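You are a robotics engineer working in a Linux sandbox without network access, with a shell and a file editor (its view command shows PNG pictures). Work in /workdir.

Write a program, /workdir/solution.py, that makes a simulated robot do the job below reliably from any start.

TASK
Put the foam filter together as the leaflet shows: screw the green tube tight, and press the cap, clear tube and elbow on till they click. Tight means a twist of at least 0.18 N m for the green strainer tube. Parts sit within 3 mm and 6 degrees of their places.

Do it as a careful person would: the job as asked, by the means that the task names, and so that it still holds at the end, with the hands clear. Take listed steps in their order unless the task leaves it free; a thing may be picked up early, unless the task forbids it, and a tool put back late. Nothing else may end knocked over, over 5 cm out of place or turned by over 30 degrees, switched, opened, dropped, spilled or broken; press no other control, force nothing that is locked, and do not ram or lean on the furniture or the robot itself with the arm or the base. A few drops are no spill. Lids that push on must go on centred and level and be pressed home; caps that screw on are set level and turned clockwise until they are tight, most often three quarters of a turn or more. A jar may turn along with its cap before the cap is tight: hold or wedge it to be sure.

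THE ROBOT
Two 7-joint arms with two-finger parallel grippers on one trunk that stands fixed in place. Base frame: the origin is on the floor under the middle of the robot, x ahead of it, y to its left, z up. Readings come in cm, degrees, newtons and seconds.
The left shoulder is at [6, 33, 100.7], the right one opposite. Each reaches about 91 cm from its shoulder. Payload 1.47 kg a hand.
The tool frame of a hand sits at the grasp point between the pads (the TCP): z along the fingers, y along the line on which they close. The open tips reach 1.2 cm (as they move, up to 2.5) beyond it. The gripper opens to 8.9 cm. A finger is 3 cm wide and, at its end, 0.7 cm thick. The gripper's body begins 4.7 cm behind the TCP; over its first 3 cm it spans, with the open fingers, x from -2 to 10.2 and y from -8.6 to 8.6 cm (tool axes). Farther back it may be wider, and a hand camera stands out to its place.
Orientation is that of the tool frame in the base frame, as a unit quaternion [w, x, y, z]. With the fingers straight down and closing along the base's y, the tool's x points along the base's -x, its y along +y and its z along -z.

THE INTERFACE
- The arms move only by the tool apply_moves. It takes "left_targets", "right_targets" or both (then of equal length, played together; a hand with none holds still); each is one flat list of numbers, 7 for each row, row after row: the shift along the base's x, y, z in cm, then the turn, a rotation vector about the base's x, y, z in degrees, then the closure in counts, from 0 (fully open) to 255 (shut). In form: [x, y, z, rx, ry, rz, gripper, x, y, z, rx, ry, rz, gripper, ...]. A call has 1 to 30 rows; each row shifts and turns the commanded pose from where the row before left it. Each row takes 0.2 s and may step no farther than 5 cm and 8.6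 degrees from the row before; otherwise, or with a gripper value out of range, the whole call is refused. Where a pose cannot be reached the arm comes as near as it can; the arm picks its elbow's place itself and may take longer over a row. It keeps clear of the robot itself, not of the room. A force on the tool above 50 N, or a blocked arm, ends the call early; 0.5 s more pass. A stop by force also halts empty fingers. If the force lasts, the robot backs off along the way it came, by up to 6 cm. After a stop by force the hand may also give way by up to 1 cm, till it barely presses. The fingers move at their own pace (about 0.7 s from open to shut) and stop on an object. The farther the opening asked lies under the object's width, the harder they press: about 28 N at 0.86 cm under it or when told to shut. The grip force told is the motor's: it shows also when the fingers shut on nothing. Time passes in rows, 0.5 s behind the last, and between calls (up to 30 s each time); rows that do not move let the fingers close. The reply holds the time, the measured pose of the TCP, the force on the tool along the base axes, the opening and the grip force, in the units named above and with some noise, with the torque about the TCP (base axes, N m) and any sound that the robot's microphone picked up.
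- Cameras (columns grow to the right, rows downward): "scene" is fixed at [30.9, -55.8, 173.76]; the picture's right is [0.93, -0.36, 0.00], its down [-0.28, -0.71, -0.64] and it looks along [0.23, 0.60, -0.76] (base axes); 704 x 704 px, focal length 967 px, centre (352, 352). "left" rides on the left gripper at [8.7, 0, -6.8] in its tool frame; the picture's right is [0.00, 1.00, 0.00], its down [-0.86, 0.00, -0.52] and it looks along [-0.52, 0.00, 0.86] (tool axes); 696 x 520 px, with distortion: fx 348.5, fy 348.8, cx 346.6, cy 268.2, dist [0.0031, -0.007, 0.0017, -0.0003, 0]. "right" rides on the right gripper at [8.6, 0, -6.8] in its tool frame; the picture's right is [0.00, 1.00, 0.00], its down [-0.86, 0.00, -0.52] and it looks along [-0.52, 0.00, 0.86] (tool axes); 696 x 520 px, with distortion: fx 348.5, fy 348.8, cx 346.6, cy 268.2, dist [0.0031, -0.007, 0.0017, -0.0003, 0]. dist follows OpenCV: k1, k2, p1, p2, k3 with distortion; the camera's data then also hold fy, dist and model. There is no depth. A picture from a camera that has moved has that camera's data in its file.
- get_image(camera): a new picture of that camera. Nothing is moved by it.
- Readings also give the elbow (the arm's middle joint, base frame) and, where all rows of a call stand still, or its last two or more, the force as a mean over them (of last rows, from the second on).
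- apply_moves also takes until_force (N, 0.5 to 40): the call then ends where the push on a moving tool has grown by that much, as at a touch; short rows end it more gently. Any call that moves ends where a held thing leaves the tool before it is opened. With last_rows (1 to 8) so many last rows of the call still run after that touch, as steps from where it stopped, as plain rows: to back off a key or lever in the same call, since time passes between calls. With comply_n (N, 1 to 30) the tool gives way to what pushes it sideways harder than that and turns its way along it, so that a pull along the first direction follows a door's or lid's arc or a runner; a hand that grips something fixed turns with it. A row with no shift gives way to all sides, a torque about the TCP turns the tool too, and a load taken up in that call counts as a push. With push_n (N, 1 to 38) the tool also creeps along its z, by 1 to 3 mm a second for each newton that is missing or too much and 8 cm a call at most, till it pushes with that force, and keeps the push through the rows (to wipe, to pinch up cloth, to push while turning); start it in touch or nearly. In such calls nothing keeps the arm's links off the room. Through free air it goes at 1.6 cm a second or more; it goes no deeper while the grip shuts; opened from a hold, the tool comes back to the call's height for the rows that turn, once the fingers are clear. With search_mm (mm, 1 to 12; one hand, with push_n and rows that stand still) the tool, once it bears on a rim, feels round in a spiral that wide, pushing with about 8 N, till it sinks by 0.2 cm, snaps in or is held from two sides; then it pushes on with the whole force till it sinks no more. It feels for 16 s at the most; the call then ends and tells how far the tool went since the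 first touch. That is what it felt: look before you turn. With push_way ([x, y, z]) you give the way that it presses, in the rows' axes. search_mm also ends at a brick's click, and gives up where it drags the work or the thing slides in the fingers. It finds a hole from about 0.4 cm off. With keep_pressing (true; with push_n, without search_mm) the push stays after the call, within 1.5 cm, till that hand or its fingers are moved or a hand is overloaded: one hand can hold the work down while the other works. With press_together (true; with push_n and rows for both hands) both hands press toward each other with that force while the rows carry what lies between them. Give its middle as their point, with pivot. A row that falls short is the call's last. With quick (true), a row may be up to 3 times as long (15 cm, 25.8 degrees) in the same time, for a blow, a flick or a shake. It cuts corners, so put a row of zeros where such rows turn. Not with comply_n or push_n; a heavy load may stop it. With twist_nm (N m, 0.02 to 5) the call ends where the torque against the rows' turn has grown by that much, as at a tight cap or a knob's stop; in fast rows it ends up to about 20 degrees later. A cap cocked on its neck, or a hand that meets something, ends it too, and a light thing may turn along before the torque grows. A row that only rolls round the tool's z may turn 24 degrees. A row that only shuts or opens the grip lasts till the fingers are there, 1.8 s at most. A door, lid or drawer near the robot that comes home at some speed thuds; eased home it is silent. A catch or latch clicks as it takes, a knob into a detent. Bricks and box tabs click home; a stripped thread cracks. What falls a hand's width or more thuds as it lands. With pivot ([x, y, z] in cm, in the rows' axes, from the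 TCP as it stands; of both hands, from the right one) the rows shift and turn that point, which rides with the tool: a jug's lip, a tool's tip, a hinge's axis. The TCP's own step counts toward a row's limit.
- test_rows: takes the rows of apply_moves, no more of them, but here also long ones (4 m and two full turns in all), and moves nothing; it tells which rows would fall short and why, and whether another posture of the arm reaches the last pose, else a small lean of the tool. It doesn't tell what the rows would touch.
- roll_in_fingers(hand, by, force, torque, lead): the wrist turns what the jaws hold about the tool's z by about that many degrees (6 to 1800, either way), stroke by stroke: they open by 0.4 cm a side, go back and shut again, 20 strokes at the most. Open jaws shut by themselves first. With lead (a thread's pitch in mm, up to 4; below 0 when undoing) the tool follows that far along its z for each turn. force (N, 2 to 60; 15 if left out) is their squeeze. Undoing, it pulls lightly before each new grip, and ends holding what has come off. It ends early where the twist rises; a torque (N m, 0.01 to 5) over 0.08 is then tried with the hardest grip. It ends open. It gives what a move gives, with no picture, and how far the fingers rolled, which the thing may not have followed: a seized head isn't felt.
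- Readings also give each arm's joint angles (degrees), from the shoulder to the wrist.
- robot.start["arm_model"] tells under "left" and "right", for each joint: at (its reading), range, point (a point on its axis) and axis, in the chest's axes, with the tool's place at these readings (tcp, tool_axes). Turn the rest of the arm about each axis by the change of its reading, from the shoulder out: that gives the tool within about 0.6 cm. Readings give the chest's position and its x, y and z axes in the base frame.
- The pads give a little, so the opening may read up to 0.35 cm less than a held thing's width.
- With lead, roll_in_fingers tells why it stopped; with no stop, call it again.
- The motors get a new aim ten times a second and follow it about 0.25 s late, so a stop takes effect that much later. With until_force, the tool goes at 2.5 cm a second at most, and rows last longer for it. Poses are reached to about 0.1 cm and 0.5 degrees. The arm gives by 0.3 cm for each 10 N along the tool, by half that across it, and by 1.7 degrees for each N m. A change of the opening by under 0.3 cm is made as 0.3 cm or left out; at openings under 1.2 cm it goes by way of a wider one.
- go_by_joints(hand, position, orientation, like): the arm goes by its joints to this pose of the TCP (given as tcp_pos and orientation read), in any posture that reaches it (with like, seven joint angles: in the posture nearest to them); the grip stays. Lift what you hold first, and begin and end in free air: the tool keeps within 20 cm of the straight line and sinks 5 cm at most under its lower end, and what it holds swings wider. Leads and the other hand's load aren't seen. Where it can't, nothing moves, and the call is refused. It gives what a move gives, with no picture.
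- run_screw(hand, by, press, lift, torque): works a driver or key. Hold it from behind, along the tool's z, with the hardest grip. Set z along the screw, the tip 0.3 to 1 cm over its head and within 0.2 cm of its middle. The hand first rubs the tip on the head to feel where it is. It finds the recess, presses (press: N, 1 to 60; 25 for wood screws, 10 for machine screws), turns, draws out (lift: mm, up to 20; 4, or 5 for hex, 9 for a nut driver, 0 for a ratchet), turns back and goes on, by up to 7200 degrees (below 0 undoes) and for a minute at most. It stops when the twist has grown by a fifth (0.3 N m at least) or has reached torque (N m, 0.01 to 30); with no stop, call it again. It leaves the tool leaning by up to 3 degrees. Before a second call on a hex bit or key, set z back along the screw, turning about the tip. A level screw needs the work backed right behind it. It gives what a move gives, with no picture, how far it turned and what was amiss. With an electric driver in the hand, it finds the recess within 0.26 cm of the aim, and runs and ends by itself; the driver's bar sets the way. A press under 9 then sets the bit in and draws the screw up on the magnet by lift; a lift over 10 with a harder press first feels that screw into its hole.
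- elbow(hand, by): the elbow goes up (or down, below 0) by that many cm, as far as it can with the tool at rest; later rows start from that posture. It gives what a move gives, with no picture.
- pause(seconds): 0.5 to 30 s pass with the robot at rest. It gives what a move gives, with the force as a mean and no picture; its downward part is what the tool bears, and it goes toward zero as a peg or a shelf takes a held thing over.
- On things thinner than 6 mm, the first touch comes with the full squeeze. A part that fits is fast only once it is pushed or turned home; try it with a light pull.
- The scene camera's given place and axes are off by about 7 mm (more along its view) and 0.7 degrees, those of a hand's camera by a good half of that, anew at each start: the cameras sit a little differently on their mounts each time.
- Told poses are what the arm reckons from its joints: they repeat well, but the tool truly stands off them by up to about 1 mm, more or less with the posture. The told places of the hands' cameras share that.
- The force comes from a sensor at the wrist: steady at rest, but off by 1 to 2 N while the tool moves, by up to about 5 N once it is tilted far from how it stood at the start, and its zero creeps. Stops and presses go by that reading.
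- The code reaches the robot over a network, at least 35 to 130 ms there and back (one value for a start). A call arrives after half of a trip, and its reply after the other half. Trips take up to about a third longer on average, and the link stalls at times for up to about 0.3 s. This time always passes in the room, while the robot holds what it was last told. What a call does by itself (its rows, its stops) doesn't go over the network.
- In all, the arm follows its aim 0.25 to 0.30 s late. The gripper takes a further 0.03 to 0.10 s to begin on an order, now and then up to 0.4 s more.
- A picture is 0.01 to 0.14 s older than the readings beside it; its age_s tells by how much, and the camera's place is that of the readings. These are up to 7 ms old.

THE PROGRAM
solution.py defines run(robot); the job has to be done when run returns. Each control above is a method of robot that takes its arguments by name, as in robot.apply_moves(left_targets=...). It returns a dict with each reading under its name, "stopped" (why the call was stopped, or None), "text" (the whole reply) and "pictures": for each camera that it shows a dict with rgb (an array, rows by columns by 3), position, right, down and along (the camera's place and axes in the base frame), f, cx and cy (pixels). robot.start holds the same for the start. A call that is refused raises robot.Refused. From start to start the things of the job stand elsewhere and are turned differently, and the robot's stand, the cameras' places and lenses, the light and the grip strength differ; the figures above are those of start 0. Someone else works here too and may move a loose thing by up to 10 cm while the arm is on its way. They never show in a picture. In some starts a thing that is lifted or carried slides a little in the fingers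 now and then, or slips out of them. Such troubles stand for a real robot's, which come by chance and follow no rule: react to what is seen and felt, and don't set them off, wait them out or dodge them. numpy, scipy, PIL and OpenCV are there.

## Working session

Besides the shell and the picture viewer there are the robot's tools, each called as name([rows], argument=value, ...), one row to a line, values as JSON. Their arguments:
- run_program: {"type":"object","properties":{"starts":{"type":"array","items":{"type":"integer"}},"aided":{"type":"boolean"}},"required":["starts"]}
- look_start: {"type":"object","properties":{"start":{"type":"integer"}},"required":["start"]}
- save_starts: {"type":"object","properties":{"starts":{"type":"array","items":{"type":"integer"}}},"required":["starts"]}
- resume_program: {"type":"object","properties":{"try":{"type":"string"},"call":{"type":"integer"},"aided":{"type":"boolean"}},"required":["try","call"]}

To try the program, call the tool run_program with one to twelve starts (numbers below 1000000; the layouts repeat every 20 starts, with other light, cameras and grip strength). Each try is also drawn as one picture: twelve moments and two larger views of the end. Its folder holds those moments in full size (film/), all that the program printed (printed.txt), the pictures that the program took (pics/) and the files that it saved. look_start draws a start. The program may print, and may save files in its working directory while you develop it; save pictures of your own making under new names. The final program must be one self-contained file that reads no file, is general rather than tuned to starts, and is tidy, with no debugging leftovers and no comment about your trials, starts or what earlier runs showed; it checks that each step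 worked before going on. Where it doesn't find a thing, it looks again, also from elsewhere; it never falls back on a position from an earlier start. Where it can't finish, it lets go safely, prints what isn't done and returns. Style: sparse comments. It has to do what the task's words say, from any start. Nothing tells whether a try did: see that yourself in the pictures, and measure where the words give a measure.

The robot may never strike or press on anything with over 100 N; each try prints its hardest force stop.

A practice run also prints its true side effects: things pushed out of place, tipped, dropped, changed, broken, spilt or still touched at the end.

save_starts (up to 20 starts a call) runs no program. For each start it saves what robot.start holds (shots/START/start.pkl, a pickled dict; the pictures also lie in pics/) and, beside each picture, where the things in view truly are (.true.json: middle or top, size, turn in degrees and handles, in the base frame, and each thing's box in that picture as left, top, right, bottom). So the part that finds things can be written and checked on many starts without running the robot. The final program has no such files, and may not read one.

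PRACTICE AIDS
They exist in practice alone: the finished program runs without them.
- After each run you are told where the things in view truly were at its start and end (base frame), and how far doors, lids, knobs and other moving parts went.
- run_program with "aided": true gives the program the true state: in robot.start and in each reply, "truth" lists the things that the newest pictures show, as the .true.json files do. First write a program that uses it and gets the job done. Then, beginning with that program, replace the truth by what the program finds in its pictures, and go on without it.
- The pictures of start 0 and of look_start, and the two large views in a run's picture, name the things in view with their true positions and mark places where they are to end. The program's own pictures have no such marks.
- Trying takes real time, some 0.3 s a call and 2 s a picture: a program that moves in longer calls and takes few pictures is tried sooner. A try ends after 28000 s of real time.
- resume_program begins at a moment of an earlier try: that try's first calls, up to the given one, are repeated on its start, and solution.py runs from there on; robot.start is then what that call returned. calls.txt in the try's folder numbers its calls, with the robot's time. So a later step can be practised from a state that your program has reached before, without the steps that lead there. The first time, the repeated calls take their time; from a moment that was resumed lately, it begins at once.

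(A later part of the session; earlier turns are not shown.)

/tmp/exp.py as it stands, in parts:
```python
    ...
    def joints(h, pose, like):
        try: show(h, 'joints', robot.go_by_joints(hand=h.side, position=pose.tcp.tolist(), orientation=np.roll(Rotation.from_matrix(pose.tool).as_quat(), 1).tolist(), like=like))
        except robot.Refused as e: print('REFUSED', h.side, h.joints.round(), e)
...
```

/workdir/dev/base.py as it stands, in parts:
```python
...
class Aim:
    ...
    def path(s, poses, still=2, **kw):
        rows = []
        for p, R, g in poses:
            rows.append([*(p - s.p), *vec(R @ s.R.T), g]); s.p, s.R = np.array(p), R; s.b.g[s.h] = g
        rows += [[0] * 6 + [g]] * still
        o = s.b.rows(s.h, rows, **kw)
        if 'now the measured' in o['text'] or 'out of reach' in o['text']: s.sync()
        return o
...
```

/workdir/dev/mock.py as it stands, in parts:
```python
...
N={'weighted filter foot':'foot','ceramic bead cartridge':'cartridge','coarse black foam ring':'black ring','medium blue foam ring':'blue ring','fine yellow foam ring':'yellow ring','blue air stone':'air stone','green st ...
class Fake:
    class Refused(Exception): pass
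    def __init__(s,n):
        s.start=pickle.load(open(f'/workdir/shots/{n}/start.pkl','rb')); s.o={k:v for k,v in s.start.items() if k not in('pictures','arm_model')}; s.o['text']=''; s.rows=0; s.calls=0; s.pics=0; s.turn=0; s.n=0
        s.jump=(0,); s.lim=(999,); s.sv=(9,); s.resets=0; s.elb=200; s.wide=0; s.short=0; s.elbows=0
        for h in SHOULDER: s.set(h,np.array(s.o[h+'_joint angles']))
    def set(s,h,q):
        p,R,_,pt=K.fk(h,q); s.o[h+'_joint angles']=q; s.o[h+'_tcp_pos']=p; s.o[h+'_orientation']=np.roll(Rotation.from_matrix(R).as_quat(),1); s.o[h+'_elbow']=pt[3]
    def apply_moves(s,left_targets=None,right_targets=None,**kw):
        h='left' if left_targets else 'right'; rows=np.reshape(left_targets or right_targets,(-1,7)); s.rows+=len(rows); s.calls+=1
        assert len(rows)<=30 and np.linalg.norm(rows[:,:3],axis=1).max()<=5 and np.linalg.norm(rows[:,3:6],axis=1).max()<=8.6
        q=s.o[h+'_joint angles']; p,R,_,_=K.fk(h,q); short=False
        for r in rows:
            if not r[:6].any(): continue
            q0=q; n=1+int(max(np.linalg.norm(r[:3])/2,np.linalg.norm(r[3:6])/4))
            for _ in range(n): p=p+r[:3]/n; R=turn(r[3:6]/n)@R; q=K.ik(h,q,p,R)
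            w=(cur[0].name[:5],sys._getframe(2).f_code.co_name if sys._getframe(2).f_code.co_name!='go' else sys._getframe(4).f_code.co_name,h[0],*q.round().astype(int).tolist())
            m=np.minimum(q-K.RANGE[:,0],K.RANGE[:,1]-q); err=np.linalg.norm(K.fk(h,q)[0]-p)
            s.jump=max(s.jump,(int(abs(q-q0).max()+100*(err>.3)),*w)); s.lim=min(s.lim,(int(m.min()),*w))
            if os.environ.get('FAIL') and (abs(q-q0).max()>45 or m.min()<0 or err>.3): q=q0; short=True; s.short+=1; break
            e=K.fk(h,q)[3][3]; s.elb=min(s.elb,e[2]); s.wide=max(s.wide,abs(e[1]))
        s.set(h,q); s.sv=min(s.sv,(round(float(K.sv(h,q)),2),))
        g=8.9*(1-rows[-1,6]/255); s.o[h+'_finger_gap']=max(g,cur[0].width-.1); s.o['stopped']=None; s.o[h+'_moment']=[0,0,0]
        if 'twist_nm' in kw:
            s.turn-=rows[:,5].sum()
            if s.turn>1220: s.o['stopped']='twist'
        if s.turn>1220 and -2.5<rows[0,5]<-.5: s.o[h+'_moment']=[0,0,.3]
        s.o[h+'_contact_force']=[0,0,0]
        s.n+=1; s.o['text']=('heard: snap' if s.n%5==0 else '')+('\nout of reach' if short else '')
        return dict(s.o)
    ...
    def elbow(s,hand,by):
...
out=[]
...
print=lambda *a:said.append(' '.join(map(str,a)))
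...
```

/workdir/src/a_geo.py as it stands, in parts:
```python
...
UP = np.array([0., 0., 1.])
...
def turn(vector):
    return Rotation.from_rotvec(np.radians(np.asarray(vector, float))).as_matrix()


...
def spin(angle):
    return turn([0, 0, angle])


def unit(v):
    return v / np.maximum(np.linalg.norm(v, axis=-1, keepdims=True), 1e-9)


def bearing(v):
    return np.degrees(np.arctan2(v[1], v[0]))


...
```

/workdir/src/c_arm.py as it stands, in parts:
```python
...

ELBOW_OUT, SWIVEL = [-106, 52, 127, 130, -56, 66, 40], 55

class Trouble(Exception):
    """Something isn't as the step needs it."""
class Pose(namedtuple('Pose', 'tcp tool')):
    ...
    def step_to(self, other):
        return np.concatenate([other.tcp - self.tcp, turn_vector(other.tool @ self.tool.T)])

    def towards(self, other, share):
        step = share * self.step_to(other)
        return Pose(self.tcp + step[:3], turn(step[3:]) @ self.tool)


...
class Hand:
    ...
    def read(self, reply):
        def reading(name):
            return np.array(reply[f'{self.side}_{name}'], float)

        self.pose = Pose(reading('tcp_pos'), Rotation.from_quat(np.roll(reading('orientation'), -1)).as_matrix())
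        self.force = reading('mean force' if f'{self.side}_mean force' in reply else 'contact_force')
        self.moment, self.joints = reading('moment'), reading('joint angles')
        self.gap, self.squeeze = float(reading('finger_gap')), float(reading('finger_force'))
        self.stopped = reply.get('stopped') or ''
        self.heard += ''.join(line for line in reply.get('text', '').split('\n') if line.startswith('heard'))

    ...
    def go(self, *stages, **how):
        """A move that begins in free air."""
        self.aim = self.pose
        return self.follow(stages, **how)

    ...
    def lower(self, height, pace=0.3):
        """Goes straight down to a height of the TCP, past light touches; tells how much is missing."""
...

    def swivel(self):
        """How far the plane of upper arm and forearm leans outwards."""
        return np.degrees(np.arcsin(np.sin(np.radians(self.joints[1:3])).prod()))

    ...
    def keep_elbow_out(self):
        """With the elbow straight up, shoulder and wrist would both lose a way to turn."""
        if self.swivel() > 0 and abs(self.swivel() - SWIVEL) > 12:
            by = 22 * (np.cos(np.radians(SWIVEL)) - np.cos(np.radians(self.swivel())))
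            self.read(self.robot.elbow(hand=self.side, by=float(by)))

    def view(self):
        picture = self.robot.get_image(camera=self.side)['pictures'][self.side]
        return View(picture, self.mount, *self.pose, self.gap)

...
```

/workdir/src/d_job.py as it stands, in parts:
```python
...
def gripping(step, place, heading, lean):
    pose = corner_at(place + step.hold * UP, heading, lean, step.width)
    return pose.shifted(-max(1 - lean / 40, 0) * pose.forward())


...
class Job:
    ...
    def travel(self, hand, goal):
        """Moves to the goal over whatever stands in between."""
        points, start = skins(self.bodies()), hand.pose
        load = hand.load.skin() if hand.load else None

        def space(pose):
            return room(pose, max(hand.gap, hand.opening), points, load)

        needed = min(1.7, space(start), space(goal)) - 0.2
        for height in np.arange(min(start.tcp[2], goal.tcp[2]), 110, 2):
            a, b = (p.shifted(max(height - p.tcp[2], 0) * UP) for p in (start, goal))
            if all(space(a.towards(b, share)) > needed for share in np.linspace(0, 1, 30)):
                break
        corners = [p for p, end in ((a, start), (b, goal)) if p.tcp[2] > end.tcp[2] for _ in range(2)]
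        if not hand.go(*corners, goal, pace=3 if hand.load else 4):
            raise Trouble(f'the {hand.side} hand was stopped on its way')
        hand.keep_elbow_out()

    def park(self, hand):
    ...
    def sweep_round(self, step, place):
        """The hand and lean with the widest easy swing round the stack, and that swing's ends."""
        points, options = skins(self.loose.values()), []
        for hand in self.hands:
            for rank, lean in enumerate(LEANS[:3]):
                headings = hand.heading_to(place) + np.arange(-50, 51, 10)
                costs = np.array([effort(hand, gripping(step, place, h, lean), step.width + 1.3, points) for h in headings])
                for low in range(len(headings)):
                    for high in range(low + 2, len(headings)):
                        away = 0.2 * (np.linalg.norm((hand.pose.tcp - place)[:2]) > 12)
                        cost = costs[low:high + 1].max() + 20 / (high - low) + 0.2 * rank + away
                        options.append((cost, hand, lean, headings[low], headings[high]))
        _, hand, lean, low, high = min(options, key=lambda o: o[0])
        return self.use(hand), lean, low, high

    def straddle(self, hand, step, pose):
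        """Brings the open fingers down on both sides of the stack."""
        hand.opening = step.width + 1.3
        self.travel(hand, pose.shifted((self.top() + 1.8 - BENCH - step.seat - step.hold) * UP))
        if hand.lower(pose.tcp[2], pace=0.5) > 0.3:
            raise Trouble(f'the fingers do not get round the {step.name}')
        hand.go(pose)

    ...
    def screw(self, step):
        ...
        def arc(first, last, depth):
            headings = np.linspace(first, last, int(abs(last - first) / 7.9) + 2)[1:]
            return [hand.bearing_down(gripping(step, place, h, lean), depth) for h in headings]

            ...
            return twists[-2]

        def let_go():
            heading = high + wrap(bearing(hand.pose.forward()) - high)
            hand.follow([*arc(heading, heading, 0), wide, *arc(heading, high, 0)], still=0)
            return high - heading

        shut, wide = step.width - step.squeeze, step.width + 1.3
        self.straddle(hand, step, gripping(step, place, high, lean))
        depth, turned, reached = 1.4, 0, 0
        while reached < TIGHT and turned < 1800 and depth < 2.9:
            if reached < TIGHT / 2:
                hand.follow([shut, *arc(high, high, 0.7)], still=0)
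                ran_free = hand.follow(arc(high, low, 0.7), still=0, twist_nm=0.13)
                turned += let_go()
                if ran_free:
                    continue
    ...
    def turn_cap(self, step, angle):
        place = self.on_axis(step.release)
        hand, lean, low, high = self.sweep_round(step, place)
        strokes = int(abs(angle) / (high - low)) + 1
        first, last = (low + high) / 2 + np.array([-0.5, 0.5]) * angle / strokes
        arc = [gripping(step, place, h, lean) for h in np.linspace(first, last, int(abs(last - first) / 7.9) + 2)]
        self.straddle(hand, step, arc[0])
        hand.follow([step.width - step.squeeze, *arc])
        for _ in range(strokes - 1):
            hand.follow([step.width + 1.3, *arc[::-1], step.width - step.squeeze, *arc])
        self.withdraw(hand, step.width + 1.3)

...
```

run_program(starts=[0,1,2,3,4,7,9,11], aided=true)

```text
start 0: the program ran to its end; ended at 24 s after 18 calls; force stops 0; side effects: none; picture: runs/013_start0/film.png
truly, at the start (base frame, cm): weighted filter foot middle [70.4, 18.5, 77.9], turned 20.0 degrees; ceramic bead cartridge middle [70.1, 44.1, 76.7], turned -88.0 degrees; coarse black foam ring middle [60.1, 33.2, 76.5], turned -88.0 degrees; medium blue foam ring middle [59.7, 43.6, 76.3], turned -88.0 degrees; fine yellow foam ring middle [70.5, 33.7, 76.2], turned -88.0 degrees; blue air stone middle [66.8, -12.1, 76.9], turned -88.0 degrees; green strainer tube middle [72.1, -6.4, 79.1], turned -88.0 degrees; black filter cap middle [60.6, -6.8, 76.6], turned -88.0 degrees; clear lift tube middle [72.6, -17.9, 78.4], turned -88.0 degrees; black outlet elbow middle [61.8, -18.3, 77.2], turned 2.0 degrees
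truly, at the end (base frame, cm): weighted filter foot middle [70.4, 18.5, 77.9], turned 20.0 degrees; ceramic bead cartridge middle [70.1, 44.1, 76.7], turned -88.0 degrees; coarse black foam ring middle [60.1, 33.2, 76.5], turned -88.0 degrees; medium blue foam ring middle [59.7, 43.6, 76.3], turned -88.0 degrees; fine yellow foam ring middle [70.5, 33.7, 76.2], turned -88.0 degrees; blue air stone middle [66.8, -12.1, 76.9], turned -88.0 degrees; green strainer tube middle [72.1, -6.4, 79.1], turned -88.0 degrees; black filter cap middle [60.6, -6.8, 76.6], turned -88.0 degrees; clear lift tube middle [72.6, -17.9, 78.4], turned -88.0 degrees; black outlet elbow middle [61.8, -18.3, 77.2], turned 2.0 degrees; foam tray middle [65.1, 38.7, 75.6], turned -88.0 degrees; fittings tray middle [66.3, -12.1, 75.7], turned -88.0 degrees; foam filter leaflet middle [96.0, 25.5, 88.3], turned -90.0 degrees; tare key middle [84.4, -26.5, 77.7], slid to -0.0 (shut 0.0, open 0.2)
truly, parts that move: tare key slides from 0 (shut) to 2 (open) mm: -0 at the start, -0 to -0 on the way, -0 at the end
joints left t5.0 [ 51.36  33.01 106.73] [-106.   52.  127.  130.  -56.   66.   40.] [  4.  54. 121.] []
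joints right t8.9 [ 51.31 -33.   106.69] [-106.   52.  127.  130.  -56.   66.   40.] [  4. -54. 121.] []
elbow -3 left t10.0 [ 51.36  33.01 106.67] [-99.  59. 126. 129. -63.  74.  44.] [  7.  57. 118.] []
elbow 6 left t11.2 [ 51.36  33.03 106.72] [-113.   45.  129.  131.  -49.   60.   35.] [  3.  51. 124.] []
elbow 20 left t12.9 [ 51.35  33.02 106.68] [-164.   25.  166.  134.   -9.   44.    7.] [ -1.  36. 129.] ['left hand out of reach, approached as far as the arm can: row 1']
elbow -8 left t14.7 [ 51.38  33.01 106.7 ] [-106.   52.  127.  130.  -56.   66.   40.] [  4.  54. 121.] []
elbow -8 left t15.9 [ 51.38  32.97 106.71] [-90.  70. 127. 128. -71.  86.  48.] [ 10.  60. 114.] []
joints left t19.4 [ 55.    33.04 100.04] [ -1. -18.   1. 152.   1.   1.  -1.] [  2.  33. 130.] []
elbow left t20.4 [ 55.03  33.02 100.02] [ -1. -18.   1. 151.   1.   1.  -1.] [  2.  33. 130.] ['left hand out of reach, approached as far as the arm can: row 1']
8 every row is in reach
6 every row is in reach
4 every row is in reach
3 every row is in reach
2 every row is in reach
1 every row is in reach
row 4 left t22.1 [ 55.05  33.02 100.03] [-11. -18.  11. 151.  -3.   2.   8.] [  2.  31. 130.] ["left joints allow a turn about the tool's z of: [230.0, -220.0]"]
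row 4 left t22.9 [54.98 33.   99.99] [-21. -19.  21. 151.  -6.   2.  16.] [  2.  30. 130.] ["left joints allow a turn about the tool's z of: [240.0, -220.0]"]
row 8 left t23.9 [ 55.02  33.   100.05] [-36. -22.  37. 150. -11.   5.  30.] [  2.  26. 129.] ["left joints allow a turn about the tool's z of: [240.0, -200.0]"]

start 1: the program ran to its end; ended at 9 s after 2 calls; force stops 0; side effects: none; picture: runs/013_start1/film.png
truly, at the start (base frame, cm): weighted filter foot middle [59.8, 5.7, 77.9], turned 152.0 degrees; ceramic bead cartridge middle [59.3, 35.9, 76.7], turned -76.0 degrees; coarse black foam ring middle [51.7, 23.3, 76.5], turned -76.0 degrees; medium blue foam ring middle [49.2, 33.4, 76.3], turned -76.0 degrees; fine yellow foam ring middle [61.8, 25.8, 76.2], turned -76.0 degrees; blue air stone middle [51.1, -19.4, 76.9], turned -88.0 degrees; green strainer tube middle [56.4, -13.7, 79.1], turned -88.0 degrees; black filter cap middle [44.9, -14.2, 76.6], turned -88.0 degrees; clear lift tube middle [56.8, -25.2, 78.4], turned -88.0 degrees; black outlet elbow middle [46.0, -25.6, 77.2], turned 2.0 degrees; fittings tray middle [50.6, -19.5, 75.7], turned -88.0 degrees; foam tray middle [55.5, 29.6, 75.6], turned -76.0 degrees
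truly, at the end (base frame, cm): weighted filter foot middle [59.8, 5.7, 77.9], turned 152.0 degrees; ceramic bead cartridge middle [59.3, 35.9, 76.7], turned -76.0 degrees; coarse black foam ring middle [51.7, 23.3, 76.5], turned -76.0 degrees; medium blue foam ring middle [49.2, 33.4, 76.3], turned -76.0 degrees; fine yellow foam ring middle [61.8, 25.8, 76.2], turned -76.0 degrees; blue air stone middle [51.1, -19.4, 76.9], turned -88.0 degrees; green strainer tube middle [56.4, -13.7, 79.1], turned -88.0 degrees; black filter cap middle [44.9, -14.2, 76.6], turned -88.0 degrees; clear lift tube middle [56.8, -25.2, 78.4], turned -88.0 degrees; black outlet elbow middle [46.0, -25.6, 77.2], turned 2.0 degrees; foam tray middle [55.5, 29.6, 75.6], turned -76.0 degrees; fittings tray middle [50.6, -19.5, 75.7], turned -88.0 degrees; tare key middle [69.4, -36.5, 77.7], slid to -0.0 (shut 0.0, open 0.2); on/off key middle [70.3, -33.7, 77.7], slid to -0.0 (shut 0.0, open 0.2); digital scale middle [77.1, -33.5, 76.9], turned -109.0 degrees; twisted tape scrap middle [66.5, 51.8, 75.3], turned -112.0 degrees
truly, parts that move: tape roll turns from 0 (shut) to 360 (open) degrees: 0 at the start, 0 to 0 on the way, 0 at the end; tare key slides from 0 (shut) to 2 (open) mm: -0 at the start, -0 to -0 on the way, -0 at the end; on/off key slides from 0 (shut) to 2 (open) mm: -0 at the start, -0 to -0 on the way, -0 at the end
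joints left t4.9 [ 51.37  32.98 106.67] [-106.   52.  127.  130.  -56.   66.   40.] [  4.  54. 121.] []
joints right t9.2 [ 51.33 -33.03 106.75] [-106.   52.  127.  130.  -56.   66.   40.] [  4. -55. 121.] []

start 2: the program ran to its end; ended at 8 s after 2 calls; force stops 0; side effects: none; picture: runs/013_start2/film.png
truly, at the start (base frame, cm): weighted filter foot middle [76.5, -0.4, 77.9], turned -106.0 degrees; ceramic bead cartridge middle [75.6, 32.6, 76.7], turned -87.0 degrees; coarse black foam ring middle [65.7, 21.7, 76.5], turned -87.0 degrees; medium blue foam ring middle [65.2, 32.1, 76.3], turned -87.0 degrees; fine yellow foam ring middle [76.1, 22.2, 76.2], turned -87.0 degrees; blue air stone middle [67.2, -25.1, 76.9], turned -91.0 degrees; green strainer tube middle [72.8, -19.7, 79.1], turned -91.0 degrees; black filter cap middle [61.3, -19.5, 76.6], turned -91.0 degrees; clear lift tube middle [72.6, -31.2, 78.4], turned -91.0 degrees; black outlet elbow middle [61.8, -31.0, 77.2], turned -1.0 degrees
truly, at the end (base frame, cm): weighted filter foot middle [76.5, -0.4, 77.9], turned -106.0 degrees; ceramic bead cartridge middle [75.6, 32.6, 76.7], turned -87.0 degrees; coarse black foam ring middle [65.7, 21.7, 76.5], turned -87.0 degrees; medium blue foam ring middle [65.2, 32.1, 76.3], turned -87.0 degrees; fine yellow foam ring middle [76.1, 22.2, 76.2], turned -87.0 degrees; blue air stone middle [67.2, -25.1, 76.9], turned -91.0 degrees; green strainer tube middle [72.8, -19.7, 79.1], turned -91.0 degrees; black filter cap middle [61.3, -19.5, 76.6], turned -91.0 degrees; clear lift tube middle [72.6, -31.2, 78.4], turned -91.0 degrees; black outlet elbow middle [61.8, -31.0, 77.2], turned -1.0 degrees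; fittings tray middle [66.7, -25.1, 75.7], turned -91.0 degrees; foam tray middle [70.7, 27.2, 75.6], turned -87.0 degrees; tare key middle [84.4, -36.5, 77.7], slid to -0.0 (shut 0.0, open 0.2); on/off key middle [85.3, -33.7, 77.7], slid to -0.0 (shut 0.0, open 0.2)
truly, parts that move: tare key slides from 0 (shut) to 2 (open) mm: -0 at the start, -0 to -0 on the way, -0 at the end; on/off key slides from 0 (shut) to 2 (open) mm: -0 at the start, -0 to -0 on the way, -0 at the end
joints left t3.5 [ 51.33  32.99 106.72] [-106.   52.  127.  130.  -56.   67.   40.] [  4.  54. 121.] []
joints right t7.6 [ 51.34 -32.99 106.71] [-106.   52.  127.  130.  -56.   66.   40.] [  4. -54. 121.] []

start 3: the program ran to its end; ended at 8 s after 2 calls; force stops 0; side effects: none; picture: runs/013_start3/film.png
truly, at the start (base frame, cm): weighted filter foot middle [55.6, 15.2, 77.9], turned 127.0 degrees; ceramic bead cartridge middle [56.9, 43.5, 76.7], turned -88.0 degrees; coarse black foam ring middle [46.9, 32.7, 76.5], turned -88.0 degrees; medium blue foam ring middle [46.5, 43.1, 76.3], turned -88.0 degrees; fine yellow foam ring middle [57.3, 33.1, 76.2], turned -88.0 degrees; blue air stone middle [52.3, -15.2, 76.9], turned -90.0 degrees; green strainer tube middle [57.8, -9.7, 79.1], turned -90.0 degrees; black filter cap middle [46.3, -9.6, 76.6], turned -90.0 degrees; clear lift tube middle [57.7, -21.2, 78.4], turned -90.0 degrees; black outlet elbow middle [47.0, -21.1, 77.2], turned 0.0 degrees; fittings tray middle [51.8, -15.2, 75.7], turned -90.0 degrees; foam tray middle [51.9, 38.1, 75.6], turned -88.0 degrees; on/off key middle [70.3, -23.7, 77.7], slid to -0.0 (shut 0.0, open 0.2); foam filter leaflet middle [79.1, 26.5,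 88.3], turned -87.0 degrees; tare key middle [69.4, -26.5, 77.7], slid to -0.0 (shut 0.0, open 0.2); tape strip middle [77.8, 53.3, 80.1], turned -79.0 degrees
truly, at the end (base frame, cm): weighted filter foot middle [55.6, 15.2, 77.9], turned 127.0 degrees; ceramic bead cartridge middle [56.9, 43.5, 76.7], turned -88.0 degrees; coarse black foam ring middle [46.9, 32.7, 76.5], turned -88.0 degrees; medium blue foam ring middle [46.5, 43.1, 76.3], turned -88.0 degrees; fine yellow foam ring middle [57.3, 33.1, 76.2], turned -88.0 degrees; blue air stone middle [52.3, -15.2, 76.9], turned -90.0 degrees; green strainer tube middle [57.8, -9.7, 79.1], turned -90.0 degrees; black filter cap middle [46.3, -9.6, 76.6], turned -90.0 degrees; clear lift tube middle [57.7, -21.2, 78.4], turned -90.0 degrees; black outlet elbow middle [47.0, -21.1, 77.2], turned 0.0 degrees; foam tray middle [51.9, 38.1, 75.6], turned -88.0 degrees; tare key middle [69.4, -26.5, 77.7], slid to -0.0 (shut 0.0, open 0.2); on/off key middle [70.3, -23.7, 77.7], slid to -0.0 (shut 0.0, open 0.2); fittings tray middle [51.8, -15.2, 75.7], turned -90.0 degrees; foam filter leaflet middle [79.1, 26.5, 88.3], turned -87.0 degrees; digital scale middle [77.1, -23.5, 76.9], turned -109.0 degrees
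truly, parts that move: on/off key slides from 0 (shut) to 2 (open) mm: -0 at the start, -0 to -0 on the way, -0 at the end; tare key slides from 0 (shut) to 2 (open) mm: -0 at the start, -0 to -0 on the way, -0 at the end
joints left t3.5 [ 51.3   32.92 106.75] [-106.   52.  127.  130.  -56.   67.   40.] [  4.  54. 121.] []
joints right t7.9 [ 51.32 -33.04 106.76] [-106.   52.  127.  130.  -56.   66.   40.] [  4. -54. 121.] []

start 4: the program ran to its end; ended at 8 s after 2 calls; force stops 0; side effects: none; picture: runs/013_start4/film.png
truly, at the start (base frame, cm): weighted filter foot middle [67.9, -2.5, 77.9], turned -76.0 degrees; ceramic bead cartridge middle [69.8, 30.6, 76.7], turned -90.0 degrees; coarse black foam ring middle [59.4, 20.2, 76.5], turned -90.0 degrees; medium blue foam ring middle [59.4, 30.6, 76.3], turned -90.0 degrees; fine yellow foam ring middle [69.8, 20.2, 76.2], turned -90.0 degrees; blue air stone middle [61.3, -24.4, 76.9], turned -90.0 degrees; green strainer tube middle [66.7, -18.9, 79.1], turned -90.0 degrees; black filter cap middle [55.2, -18.9, 76.6], turned -90.0 degrees; clear lift tube middle [66.8, -30.4, 78.4], turned -90.0 degrees; black outlet elbow middle [56.0, -30.4, 77.2], turned 0.0 degrees; fittings tray middle [60.8, -24.4, 75.7], turned -90.0 degrees; on/off key middle [80.3, -38.7, 77.7], slid to -0.0 (shut 0.0, open 0.2); tare key middle [79.4, -41.5, 77.7], slid to -0.0 (shut 0.0, open 0.2)
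truly, at the end (base frame, cm): weighted filter foot middle [67.9, -2.5, 77.9], turned -76.0 degrees; ceramic bead cartridge middle [69.8, 30.6, 76.7], turned -90.0 degrees; coarse black foam ring middle [59.4, 20.2, 76.5], turned -90.0 degrees; medium blue foam ring middle [59.4, 30.6, 76.3], turned -90.0 degrees; fine yellow foam ring middle [69.8, 20.2, 76.2], turned -90.0 degrees; blue air stone middle [61.3, -24.4, 76.9], turned -90.0 degrees; green strainer tube middle [66.7, -18.9, 79.1], turned -90.0 degrees; black filter cap middle [55.2, -18.9, 76.6], turned -90.0 degrees; clear lift tube middle [66.8, -30.4, 78.4], turned -90.0 degrees; black outlet elbow middle [56.0, -30.4, 77.2], turned 0.0 degrees; fittings tray middle [60.8, -24.4, 75.7], turned -90.0 degrees; foam tray middle [64.6, 25.4, 75.6], turned -90.0 degrees; tare key middle [79.4, -41.5, 77.7], slid to -0.0 (shut 0.0, open 0.2); on/off key middle [80.3, -38.7, 77.7], slid to -0.0 (shut 0.0, open 0.2); twisted tape scrap middle [76.5, 46.8, 75.3], turned -112.0 degrees
truly, parts that move: on/off key slides from 0 (shut) to 2 (open) mm: -0 at the start, -0 to -0 on the way, -0 at the end; tare key slides from 0 (shut) to 2 (open) mm: -0 at the start, -0 to -0 on the way, -0 at the end
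joints left t3.7 [ 51.28  33.01 106.72] [-106.   52.  127.  130.  -56.   66.   40.] [  4.  54. 121.] []
joints right t8.4 [ 51.28 -33.03 106.77] [-106.   52.  127.  130.  -56.   66.   40.] [  4. -54. 121.] []

start 7: the program ran to its end; ended at 9 s after 2 calls; force stops 0; side effects: none; picture: runs/013_start7/film.png
truly, at the start (base frame, cm): weighted filter foot middle [60.1, 18.4, 77.9], turned 96.0 degrees; ceramic bead cartridge middle [61.4, 44.0, 76.7], turned -83.0 degrees; coarse black foam ring middle [52.4, 32.3, 76.5], turned -83.0 degrees; medium blue foam ring middle [51.0, 42.6, 76.3], turned -83.0 degrees; fine yellow foam ring middle [62.7, 33.7, 76.2], turned -83.0 degrees; blue air stone middle [56.9, -6.8, 76.9], turned -89.0 degrees; green strainer tube middle [62.3, -1.3, 79.1], turned -89.0 degrees; black filter cap middle [50.8, -1.4, 76.6], turned -89.0 degrees; clear lift tube middle [62.4, -12.8, 78.4], turned -89.0 degrees; black outlet elbow middle [51.6, -12.9, 77.2], turned 1.0 degrees; fittings tray middle [56.4, -6.9, 75.7], turned -89.0 degrees; foam tray middle [56.9, 38.1, 75.6], turned -83.0 degrees; on/off key middle [75.3, -23.7, 77.7], slid to -0.0 (shut 0.0, open 0.2); tare key middle [74.4, -26.5, 77.7], slid to -0.0 (shut 0.0, open 0.2)
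truly, at the end (base frame, cm): weighted filter foot middle [60.1, 18.4, 77.9], turned 96.0 degrees; ceramic bead cartridge middle [61.4, 44.0, 76.7], turned -83.0 degrees; coarse black foam ring middle [52.4, 32.3, 76.5], turned -83.0 degrees; medium blue foam ring middle [51.0, 42.6, 76.3], turned -83.0 degrees; fine yellow foam ring middle [62.7, 33.7, 76.2], turned -83.0 degrees; blue air stone middle [56.9, -6.8, 76.9], turned -89.0 degrees; green strainer tube middle [62.3, -1.3, 79.1], turned -89.0 degrees; black filter cap middle [50.8, -1.4, 76.6], turned -89.0 degrees; clear lift tube middle [62.4, -12.8, 78.4], turned -89.0 degrees; black outlet elbow middle [51.6, -12.9, 77.2], turned 1.0 degrees; foam tray middle [56.9, 38.1, 75.6], turned -83.0 degrees; tare key middle [74.4, -26.5, 77.7], slid to -0.0 (shut 0.0, open 0.2); foam filter leaflet middle [82.1, 26.3, 88.3], turned -94.0 degrees; on/off key middle [75.3, -23.7, 77.7], slid to -0.0 (shut 0.0, open 0.2); fittings tray middle [56.4, -6.9, 75.7], turned -89.0 degrees; digital scale middle [82.1, -23.5, 76.9], turned -108.0 degrees
truly, parts that move: on/off key slides from 0 (shut) to 2 (open) mm: -0 at the start, -0 to -0 on the way, -0 at the end; tare key slides from 0 (shut) to 2 (open) mm: -0 at the start, -0 to -0 on the way, -0 at the end
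joints left t4.9 [ 51.32  33.   106.74] [-106.   52.  127.  130.  -56.   67.   40.] [  4.  55. 121.] []
joints right t9.4 [ 51.27 -33.   106.72] [-106.   52.  127.  130.  -56.   66.   40.] [  4. -54. 121.] []

start 9: the program ran to its end; ended at 8 s after 2 calls; force stops 0; side effects: none; picture: runs/013_start9/film.png
truly, at the start (base frame, cm): weighted filter foot middle [57.3, -8.2, 77.9], turned -162.0 degrees; ceramic bead cartridge middle [59.2, 23.4, 76.7], turned -75.0 degrees; coarse black foam ring middle [51.8, 10.7, 76.5], turned -75.0 degrees; medium blue foam ring middle [49.1, 20.8, 76.3], turned -75.0 degrees; fine yellow foam ring middle [61.8, 13.3, 76.2], turned -75.0 degrees; blue air stone middle [51.7, -34.5, 76.9], turned -93.0 degrees; green strainer tube middle [57.5, -29.3, 79.1], turned -93.0 degrees; black filter cap middle [46.0, -28.8, 76.6], turned -93.0 degrees; clear lift tube middle [56.9, -40.8, 78.4], turned -93.0 degrees; black outlet elbow middle [46.2, -40.3, 77.2], turned -3.0 degrees; fittings tray middle [51.2, -34.5, 75.7], turned -93.0 degrees; foam tray middle [55.5, 17.0, 75.6], turned -75.0 degrees; on/off key middle [70.3, -43.7, 77.7], slid to -0.0 (shut 0.0, open 0.2); tare key middle [69.4, -46.5, 77.7], slid to -0.0 (shut 0.0, open 0.2); foam filter leaflet middle [81.0, 5.5, 88.3], turned -90.0 degrees; digital scale middle [77.1, -43.5, 76.9], turned -109.0 degrees
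truly, at the end (base frame, cm): weighted filter foot middle [57.3, -8.2, 77.9], turned -162.0 degrees; ceramic bead cartridge middle [59.2, 23.4, 76.7], turned -75.0 degrees; coarse black foam ring middle [51.8, 10.7, 76.5], turned -75.0 degrees; medium blue foam ring middle [49.1, 20.8, 76.3], turned -75.0 degrees; fine yellow foam ring middle [61.8, 13.3, 76.2], turned -75.0 degrees; blue air stone middle [51.7, -34.5, 76.9], turned -93.0 degrees; green strainer tube middle [57.5, -29.3, 79.1], turned -93.0 degrees; black filter cap middle [46.0, -28.8, 76.6], turned -93.0 degrees; clear lift tube middle [56.9, -40.8, 78.4], turned -93.0 degrees; black outlet elbow middle [46.2, -40.3, 77.2], turned -3.0 degrees; fittings tray middle [51.2, -34.5, 75.7], turned -93.0 degrees; foam tray middle [55.5, 17.0, 75.6], turned -75.0 degrees; twisted tape scrap middle [66.5, 41.8, 75.3], turned -112.0 degrees; on/off key middle [70.3, -43.7, 77.7], slid to -0.0 (shut 0.0, open 0.2); tare key middle [69.4, -46.5, 77.7], slid to -0.0 (shut 0.0, open 0.2); box near wall middle [81.9, 50.8, 95.0], turned to -0.0 degrees (shut 0.0, open 90.0)
truly, parts that move: on/off key slides from 0 (shut) to 2 (open) mm: -0 at the start, -0 to -0 on the way, -0 at the end; tare key slides from 0 (shut) to 2 (open) mm: -0 at the start, -0 to -0 on the way, -0 at the end; tape roll turns from 0 (shut) to 360 (open) degrees: 0 at the start, 0 to 0 on the way, 0 at the end; box near wall turns from 0 (shut) to 90 (open) degrees: -0 at the start, -0 to -0 on the way, -0 at the end
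joints left t4.8 [ 51.34  33.03 106.64] [-106.   52.  127.  130.  -56.   66.   40.] [  4.  54. 121.] []
joints right t8.0 [ 51.33 -33.01 106.73] [-106.   52.  127.  130.  -56.   67.   40.] [  4. -54. 121.] []

start 11: the program ran to its end; ended at 11 s after 2 calls; force stops 0; side effects: none; picture: runs/013_start11/film.png
truly, at the start (base frame, cm): weighted filter foot middle [62.2, 21.2, 77.9], turned 82.0 degrees; ceramic bead cartridge middle [60.7, 47.8, 76.7], turned -90.0 degrees; coarse black foam ring middle [50.2, 37.5, 76.5], turned -90.0 degrees; medium blue foam ring middle [50.3, 47.9, 76.3], turned -90.0 degrees; fine yellow foam ring middle [60.6, 37.4, 76.2], turned -90.0 degrees; blue air stone middle [55.8, -13.0, 76.9], turned -88.0 degrees; green strainer tube middle [61.2, -7.4, 79.1], turned -88.0 degrees; black filter cap middle [49.7, -7.7, 76.6], turned -88.0 degrees; clear lift tube middle [61.5, -18.9, 78.4], turned -88.0 degrees; black outlet elbow middle [50.7, -19.1, 77.2], turned 2.0 degrees; fittings tray middle [55.3, -13.0, 75.7], turned -88.0 degrees; foam tray middle [55.5, 42.7, 75.6], turned -90.0 degrees; foam filter leaflet middle [84.1, 26.8, 88.3], turned -91.0 degrees; tape strip middle [82.8, 53.3, 80.1], turned -79.0 degrees; twisted tape scrap middle [71.5, 61.8, 75.3], turned -112.0 degrees; on/off key middle [75.3, -23.7, 77.7], slid to -0.0 (shut 0.0, open 0.2)
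truly, at the end (base frame, cm): weighted filter foot middle [62.2, 21.2, 77.9], turned 82.0 degrees; ceramic bead cartridge middle [60.7, 47.8, 76.7], turned -90.0 degrees; coarse black foam ring middle [50.2, 37.5, 76.5], turned -90.0 degrees; medium blue foam ring middle [50.3, 47.9, 76.3], turned -90.0 degrees; fine yellow foam ring middle [60.6, 37.4, 76.2], turned -90.0 degrees; blue air stone middle [55.8, -13.0, 76.9], turned -88.0 degrees; green strainer tube middle [61.2, -7.4, 79.1], turned -88.0 degrees; black filter cap middle [49.7, -7.7, 76.6], turned -88.0 degrees; clear lift tube middle [61.5, -18.9, 78.4], turned -88.0 degrees; black outlet elbow middle [50.7, -19.1, 77.2], turned 2.0 degrees; foam tray middle [55.5, 42.7, 75.6], turned -90.0 degrees; fittings tray middle [55.3, -13.0, 75.7], turned -88.0 degrees; tare key middle [74.4, -26.5, 77.7], slid to -0.0 (shut 0.0, open 0.2); on/off key middle [75.3, -23.7, 77.7], slid to -0.0 (shut 0.0, open 0.2); foam filter leaflet middle [84.1, 26.8, 88.3], turned -91.0 degrees; digital scale middle [82.1, -23.5, 76.9], turned -109.0 degrees
truly, parts that move: on/off key slides from 0 (shut) to 2 (open) mm: -0 at the start, -0 to -0 on the way, -0 at the end; tare key slides from 0 (shut) to 2 (open) mm: -0 at the start, -0 to -0 on the way, -0 at the end
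joints left t6.1 [ 51.36  33.02 106.66] [-106.   52.  127.  130.  -56.   66.   40.] [  4.  54. 121.] []
joints right t10.7 [ 51.31 -32.98 106.74] [-106.   52.  127.  130.  -56.   67.   40.] [  4. -54. 121.] []
```

```bash
cd /workdir && python3 - <<'E'
import sys; sys.path.insert(0,'dev'); from ik import *
for side in ('left','right'):
  for q in ([-106,52,127,130,-56,66,40],[-40,30,50,100,-80,20,-70]):
    p,R,_,pt=fk(side,q); print(side,q[6],(R.T@(pt[5]-p)).round(1),pt[3].round(1))
s=open('src/c_arm.py').read()
a=s.index("    def swivel(self):"); b=s.index("    def view(self):")
s=s[:a]+'''    def elbow_circle(self):
        """How far the elbow has swung outwards from the top of its circle, and that circle's radius."""
        outwards = np.sign(self.shoulder[1])
        wrist = self.pose.tcp + self.pose.tool @ spin(outwards * self.joints[6]) @ WRIST
        line = unit(wrist - self.shoulder)
        side = unit(np.cross(UP, line))
        offset = np.array([np.cross(line, side), outwards * side]) @ (self.elbow - self.shoulder)
        return bearing(offset), np.linalg.norm(offset)

    def twisted(self):
        return self.elbow_circle()[0] < 5 or abs(self.joints[[0, 2, 4, 6]]).max() > 150

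    def swing_elbow(self, wanted=50):
        """Keeps the elbow out to the side; straight up, shoulder and wrist would both lose a way to turn."""
        angle, radius = self.elbow_circle()
        if angle > 0 and abs(angle - wanted) > 10:
            by = radius * (np.cos(np.radians(wanted)) - np.cos(np.radians(angle)))
            self.read(self.robot.elbow(hand=self.side, by=float(by)))

    def glide(self, *poses):
        """A long move through free air, in legs short enough for the elbow to be kept out."""
        for pose in poses:
            start = self.pose
            step = start.step_to(pose)
            legs = int(max(np.linalg.norm(step[:3]) / 24, np.linalg.norm(step[3:]) / 32)) + 1
            for leg in range(legs):
                if not self.go(start.towards(pose, (leg + 1) / legs), pace=3 if self.load else 4):
                    raise Trouble(f'the {self.side} hand was stopped on its way')
                self.swing_elbow()

'''+s[b:]
s=s.replace("ELBOW_OUT, SWIVEL = [-106, 52, 127, 130, -56, 66, 40], 55","ELBOW_OUT = [-106, 52, 127, 130, -56, 66, 40]\nWRIST = np.array([-7.6, 0., -24.7])")
s=s.replace("self.moment, self.joints = reading('moment'), reading('joint angles')","self.moment, self.joints, self.elbow = reading('moment'), reading('joint angles'), reading('elbow')")
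open('src/c_arm.py','w').write(s)
s=open('src/d_job.py').read()
s=s.replace('''        corners = [p for p, end in ((a, start), (b, goal)) if p.tcp[2] > end.tcp[2] for _ in range(2)]
        if not hand.go(*corners, goal, pace=3 if hand.load else 4):
            raise Trouble(f'the {hand.side} hand was stopped on its way')
        hand.keep_elbow_out()
''','''        hand.glide(*[p for p, end in ((a, start), (b, goal)) if p.tcp[2] > end.tcp[2]], goal)
''')
s=s.replace("for high in range(low + 2, len(headings)):","for high in range(low + 2, min(low + 7, len(headings))):")
s=s.replace('''        if hand.lower(pose.tcp[2], pace=0.5) > 0.3:
            raise Trouble(f'the fingers do not''','''        hand.swing_elbow(50 - 0.7 * np.sign(hand.shoulder[1]) * swing / 2)
        if hand.lower(pose.tcp[2], pace=0.5) > 0.3:
            raise Trouble(f'the fingers do not''').replace("def straddle(self, hand, step, pose):","def straddle(self, hand, step, pose, swing=0):")
s=s.replace("self.straddle(hand, step, gripping(step, place, high, lean))","self.straddle(hand, step, gripping(step, place, high, lean), high - low)").replace("self.straddle(hand, step, arc[0])","self.straddle(hand, step, arc[0], first - last)")
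open('src/d_job.py','w').write(s)
s=open('dev/mock.py').read()
s=s.replace("w=(cur[0].name[:5],sys._getframe(2).f_code.co_name if sys._getframe(2).f_code.co_name!='go' else sys._getframe(4).f_code.co_name,","w=(cur[0].name[:5],where(),")
s=s.replace("class Fake:","def where():\n    f=sys._getframe(2)\n    while f.f_code.co_name in('follow','go','glide','travel','lower','work_down'): f=f.f_back\n    return f.f_code.co_name\nclass Fake:")
open('dev/mock.py','w').write(s)
E
python3 dev/mock.py $(seq 0 59) | cut -c1-260
```

```text
left 40 [ -5.8  -4.9 -24.7] [  4.2  54.5 121.2]
left -70 [ -2.6   7.1 -24.7] [ 22.   41.2 124.4]
right 40 [ -5.8   4.9 -24.7] [  4.2 -54.5 121.2]
right -70 [ -2.6  -7.1 -24.7] [ 22.1 -41.2 124.4]
1 (158, 'cartr', 'peer', 'l', -182, -2, 166, 137, -123, -9, 113) (-60, 'cartr', 'park', 'l', -216, 3, 236, 141, 10, 6, -6) 0.03 3.025 0 107 60 590 79 
3 (39, 'green', 'let_go', 'l', -17, 15, 22, 139, -62, -17, 33) (17, 'elbow', 'peer', 'r', -102, 40, 117, 164, -91, 40, 89) 0.11 2.036 0 110 60 643 79 
4 (36, 'green', 'peer', 'r', -36, 16, 41, 128, -94, 2, 80) (25, 'elbow', 'peer', 'r', -102, 47, 95, 155, -118, 36, 86) 0.09 2.026 0 106 60 587 79 
5 (140, 'elbow', 'put_on', 'r', -148, -71, 123, 10, -121, -66, 172) (2, 'elbow', 'put_on', 'r', -148, -71, 123, 10, -121, -66, 172) 0.0 3.045 0 107 59 685 79 
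6 (39, 'green', 'peer', 'r', -44, 14, 40, 130, -96, 1, 83) (27, 'cap', 'peer', 'r', -96, 47, 89, 153, -122, 33, 85) 0.08 2.021 0 107 60 572 79 
7 (64, 'green', 'peer', 'l', 17, -4, -7, 150, -25, -7, 20) (3, 'clear', 'pick', 'l', 171, -69, -117, 91, -104, 35, 58) 0.03 2.021 0 109 60 569 77 
8 (27, 'green', 'peer', 'r', -121, -5, 129, 149, -34, -14, 30) (-41, 'green', 'park', 'r', -190, 3, 216, 133, 1, 14, 4) 0.05 3.025 0 107 60 596 79 
11 (28, 'green', 'screw', 'l', -54, 37, 55, 126, -76, 1, 28) (-69, 'green', 'tighten', 'l', 56, 37, -38, 101, -199, -21, 244) 0.15 3.024 0 108 60 613 79 
12 (39, 'green', 'let_go', 'l', -11, 15, 22, 139, -61, -17, 32) (12, 'cap', 'peer', 'r', -112, 35, 122, 168, -68, 26, 46) 0.11 3.033 0 112 60 663 79 
13 (30, 'air s', 'peer', 'r', -112, 14, 107, 148, -105, 3, 87) (-59, 'green', 'park', 'r', -215, 1, 234, 132, -2, 14, 4) 0.04 3.025 0 107 60 587 79 
15 (55, 'green', 'peer', 'r', -146, -5, 157, 148, -19, -13, 16) (-25, 'green', 'park', 'r', -180, -1, 201, 130, -4, 14, 7) 0.05 3.022 0 107 60 585 79 
18 (39, 'green', 'let_go', 'l', -11, 16, 20, 138, -64, -16, 35) (12, 'cap', 'peer', 'r', -111, 35, 122, 168, -68, 26, 46) 0.12 3.036 0 112 60 663 79 
20 (23, 'elbow', 'peer', 'l', 105, -7, -93, 127, -22, 13, 17) (-1, 'air s', 'pick', 'l', 176, -67, -125, 85, -97, 29, 56) 0.13 2.03 0 108 60 630 79 
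23 (90, 'clear', 'peer', 'r', -198, -5, 206, 132, -155, -4, 150) (-30, 'clear', 'peer', 'r', -198, -5, 206, 132, -155, -4, 150) 0.05 3.03 0 110 59 635 79 
24 (48, 'green', 'peer', 'r', -27, 13, 31, 129, -96, -2, 84) (23, 'elbow', 'peer', 'r', -105, 48, 96, 157, -118, 36, 85) 0.07 3.024 0 107 60 573 77 
26 (44, 'green', 'peer', 'r', -41, 13, 35, 130, -97, -1, 84) (27, 'cap', 'peer', 'r', -99, 47, 89, 154, -123, 33, 85) 0.08 2.024 0 107 60 595 79 
27 (38, 'green', 'let_go', 'l', 67, 34, -65, 120, -94, -19, 119) (-64, 'green', 'tighten', 'l', 62, 38, -41, 101, -193, -20, 239) 0.15 3.024 0 108 60 603 79 
31 (55, 'clear', 'peer', 'r', -38, 13, 40, 131, -114, 0, 101) (-44, 'green', 'tighten', 'l', 57, 44, -46, 91, -173, -24, 219) 0.08 3.031 0 110 60 628 79 
32 (37, 'green', 'let_go', 'l', -15, 12, 26, 145, -56, -18, 26) (-6, 'green', 'park', 'l', 30, 1, -31, 98, 181, -54, -181) 0.06 3.045 0 111 60 674 79 
35 (29, 'green', 'peer', 'r', -125, -5, 133, 149, -31, -14, 27) (-43, 'green', 'park', 'r', -198, 0, 219, 132, -3, 14, 5) 0.05 3.024 0 107 60 595 79 
36 (39, 'green', 'let_go', 'l', -3, 16, 21, 138, -64, -16, 35) (12, 'elbow', 'peer', 'r', -119, 70, 117, 169, -68, 69, 51) 0.12 3.034 0 112 59 628 79 
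38 (49, 'green', 'peer', 'l', 25, -7, -8, 153, -38, -7, 31) (14, 'elbow', 'peer', 'r', -115, 61, 118, 167, -66, 63, 58) 0.04 2.025 0 112 59 598 79 
41 (30, 'cartr', 'park', 'l', -218, 0, 234, 138, -4, 7, 6) (-58, 'cartr', 'park', 'l', -218, 0, 234, 138, -4, 7, 6) 0.06 3.022 0 107 60 594 79 
43 (55, 'green', 'peer', 'l', 22, -6, -8, 152, -34, -7, 28) (16, 'elbow', 'peer', 'r', -105, 45, 113, 164, -93, 42, 83) 0.04 2.041 0 112 60 646 79 
44 (79, 'green', 'peer', 'r', -10, 10, 11, 129, -107, -6, 97) (-5, 'green', 'park', 'r', 20, 3, -17, 99, -179, -50, 180) 0.04 3.023 0 107 60 580 79 
45 (125, 'elbow', 'put_on', 'r', -137, -65, 113, 34, -110, -63, 160) (3, 'elbow', 'pick', 'r', -171, -24, 171, 120, -161, 4, 168) 0.02 3.046 0 107 59 686 79 
47 (33, 'green', 'let_go', 'l', -3, 20, 26, 119, -245, -7, 239) (-84, 'green', 'let_go', 'l', -34, 30, 59, 120, -259, -15, 237) 0.15 3.022 0 108 60 584 79 
48 (23, 'green', 'peer', 'r', -130, -13, 134, 137, -66, -16, 62) (-55, 'green', 'park', 'r', -203, 4, 230, 134, 5, 15, 1) 0.03 3.026 0 107 60 593 79 
50 (157, 'cartr', 'peer', 'l', -148, -2, 139, 138, -123, -9, 113) (-36, 'cartr', 'peer', 'l', -210, -8, 211, 135, -163, 2, 157) 0.09 3.025 0 107 60 584 79 
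51 (32, 'green', 'screw', 'l', -32, 30, 35, 121, -73, -5, 41) (-45, 'green', 'let_go', 'l', 55, 43, -45, 91, -175, -25, 220) 0.18 3.026 0 107 60 615 79 
52 (38, 'green', 'let_go', 'l', -11, 16, 21, 138, -63, -17, 34) (13, 'black', 'peer', 'l', -114, 57, 108, 167, -83, 48, 54) 0.12 3.032 0 112 60 652 79 
53 (179, 'green', 'peer', 'r', -175, -2, 182, 132, -142, -9, 136) (-35, 'cartr', 'park', 'l', -191, -1, 211, 137, -7, 8, 9) 0.02 4.02 0 107 60 590 79 
58 (46, 'green', 'let_go', 'l', 78, 21, -37, 130, 104, -15, -63) (12, 'cap', 'peer', 'r', -109, 34, 124, 168, -66, 24, 45) 0.09 3.035 0 112 60 654 79 
home [-106, 52, 127, 130, -56, 66, 40] jumps [179, 158, 157, 140, 125, 90, 79, 64, 55, 55] lims [-84, -69, -64, -60, -59, -58, -55, -45, -44, -43] sv [0.0, 0.02, 0.02, 0.03, 0.03, 0.03] resets 2.544166666666667 elbow z 102 y 61 time 605.3
```

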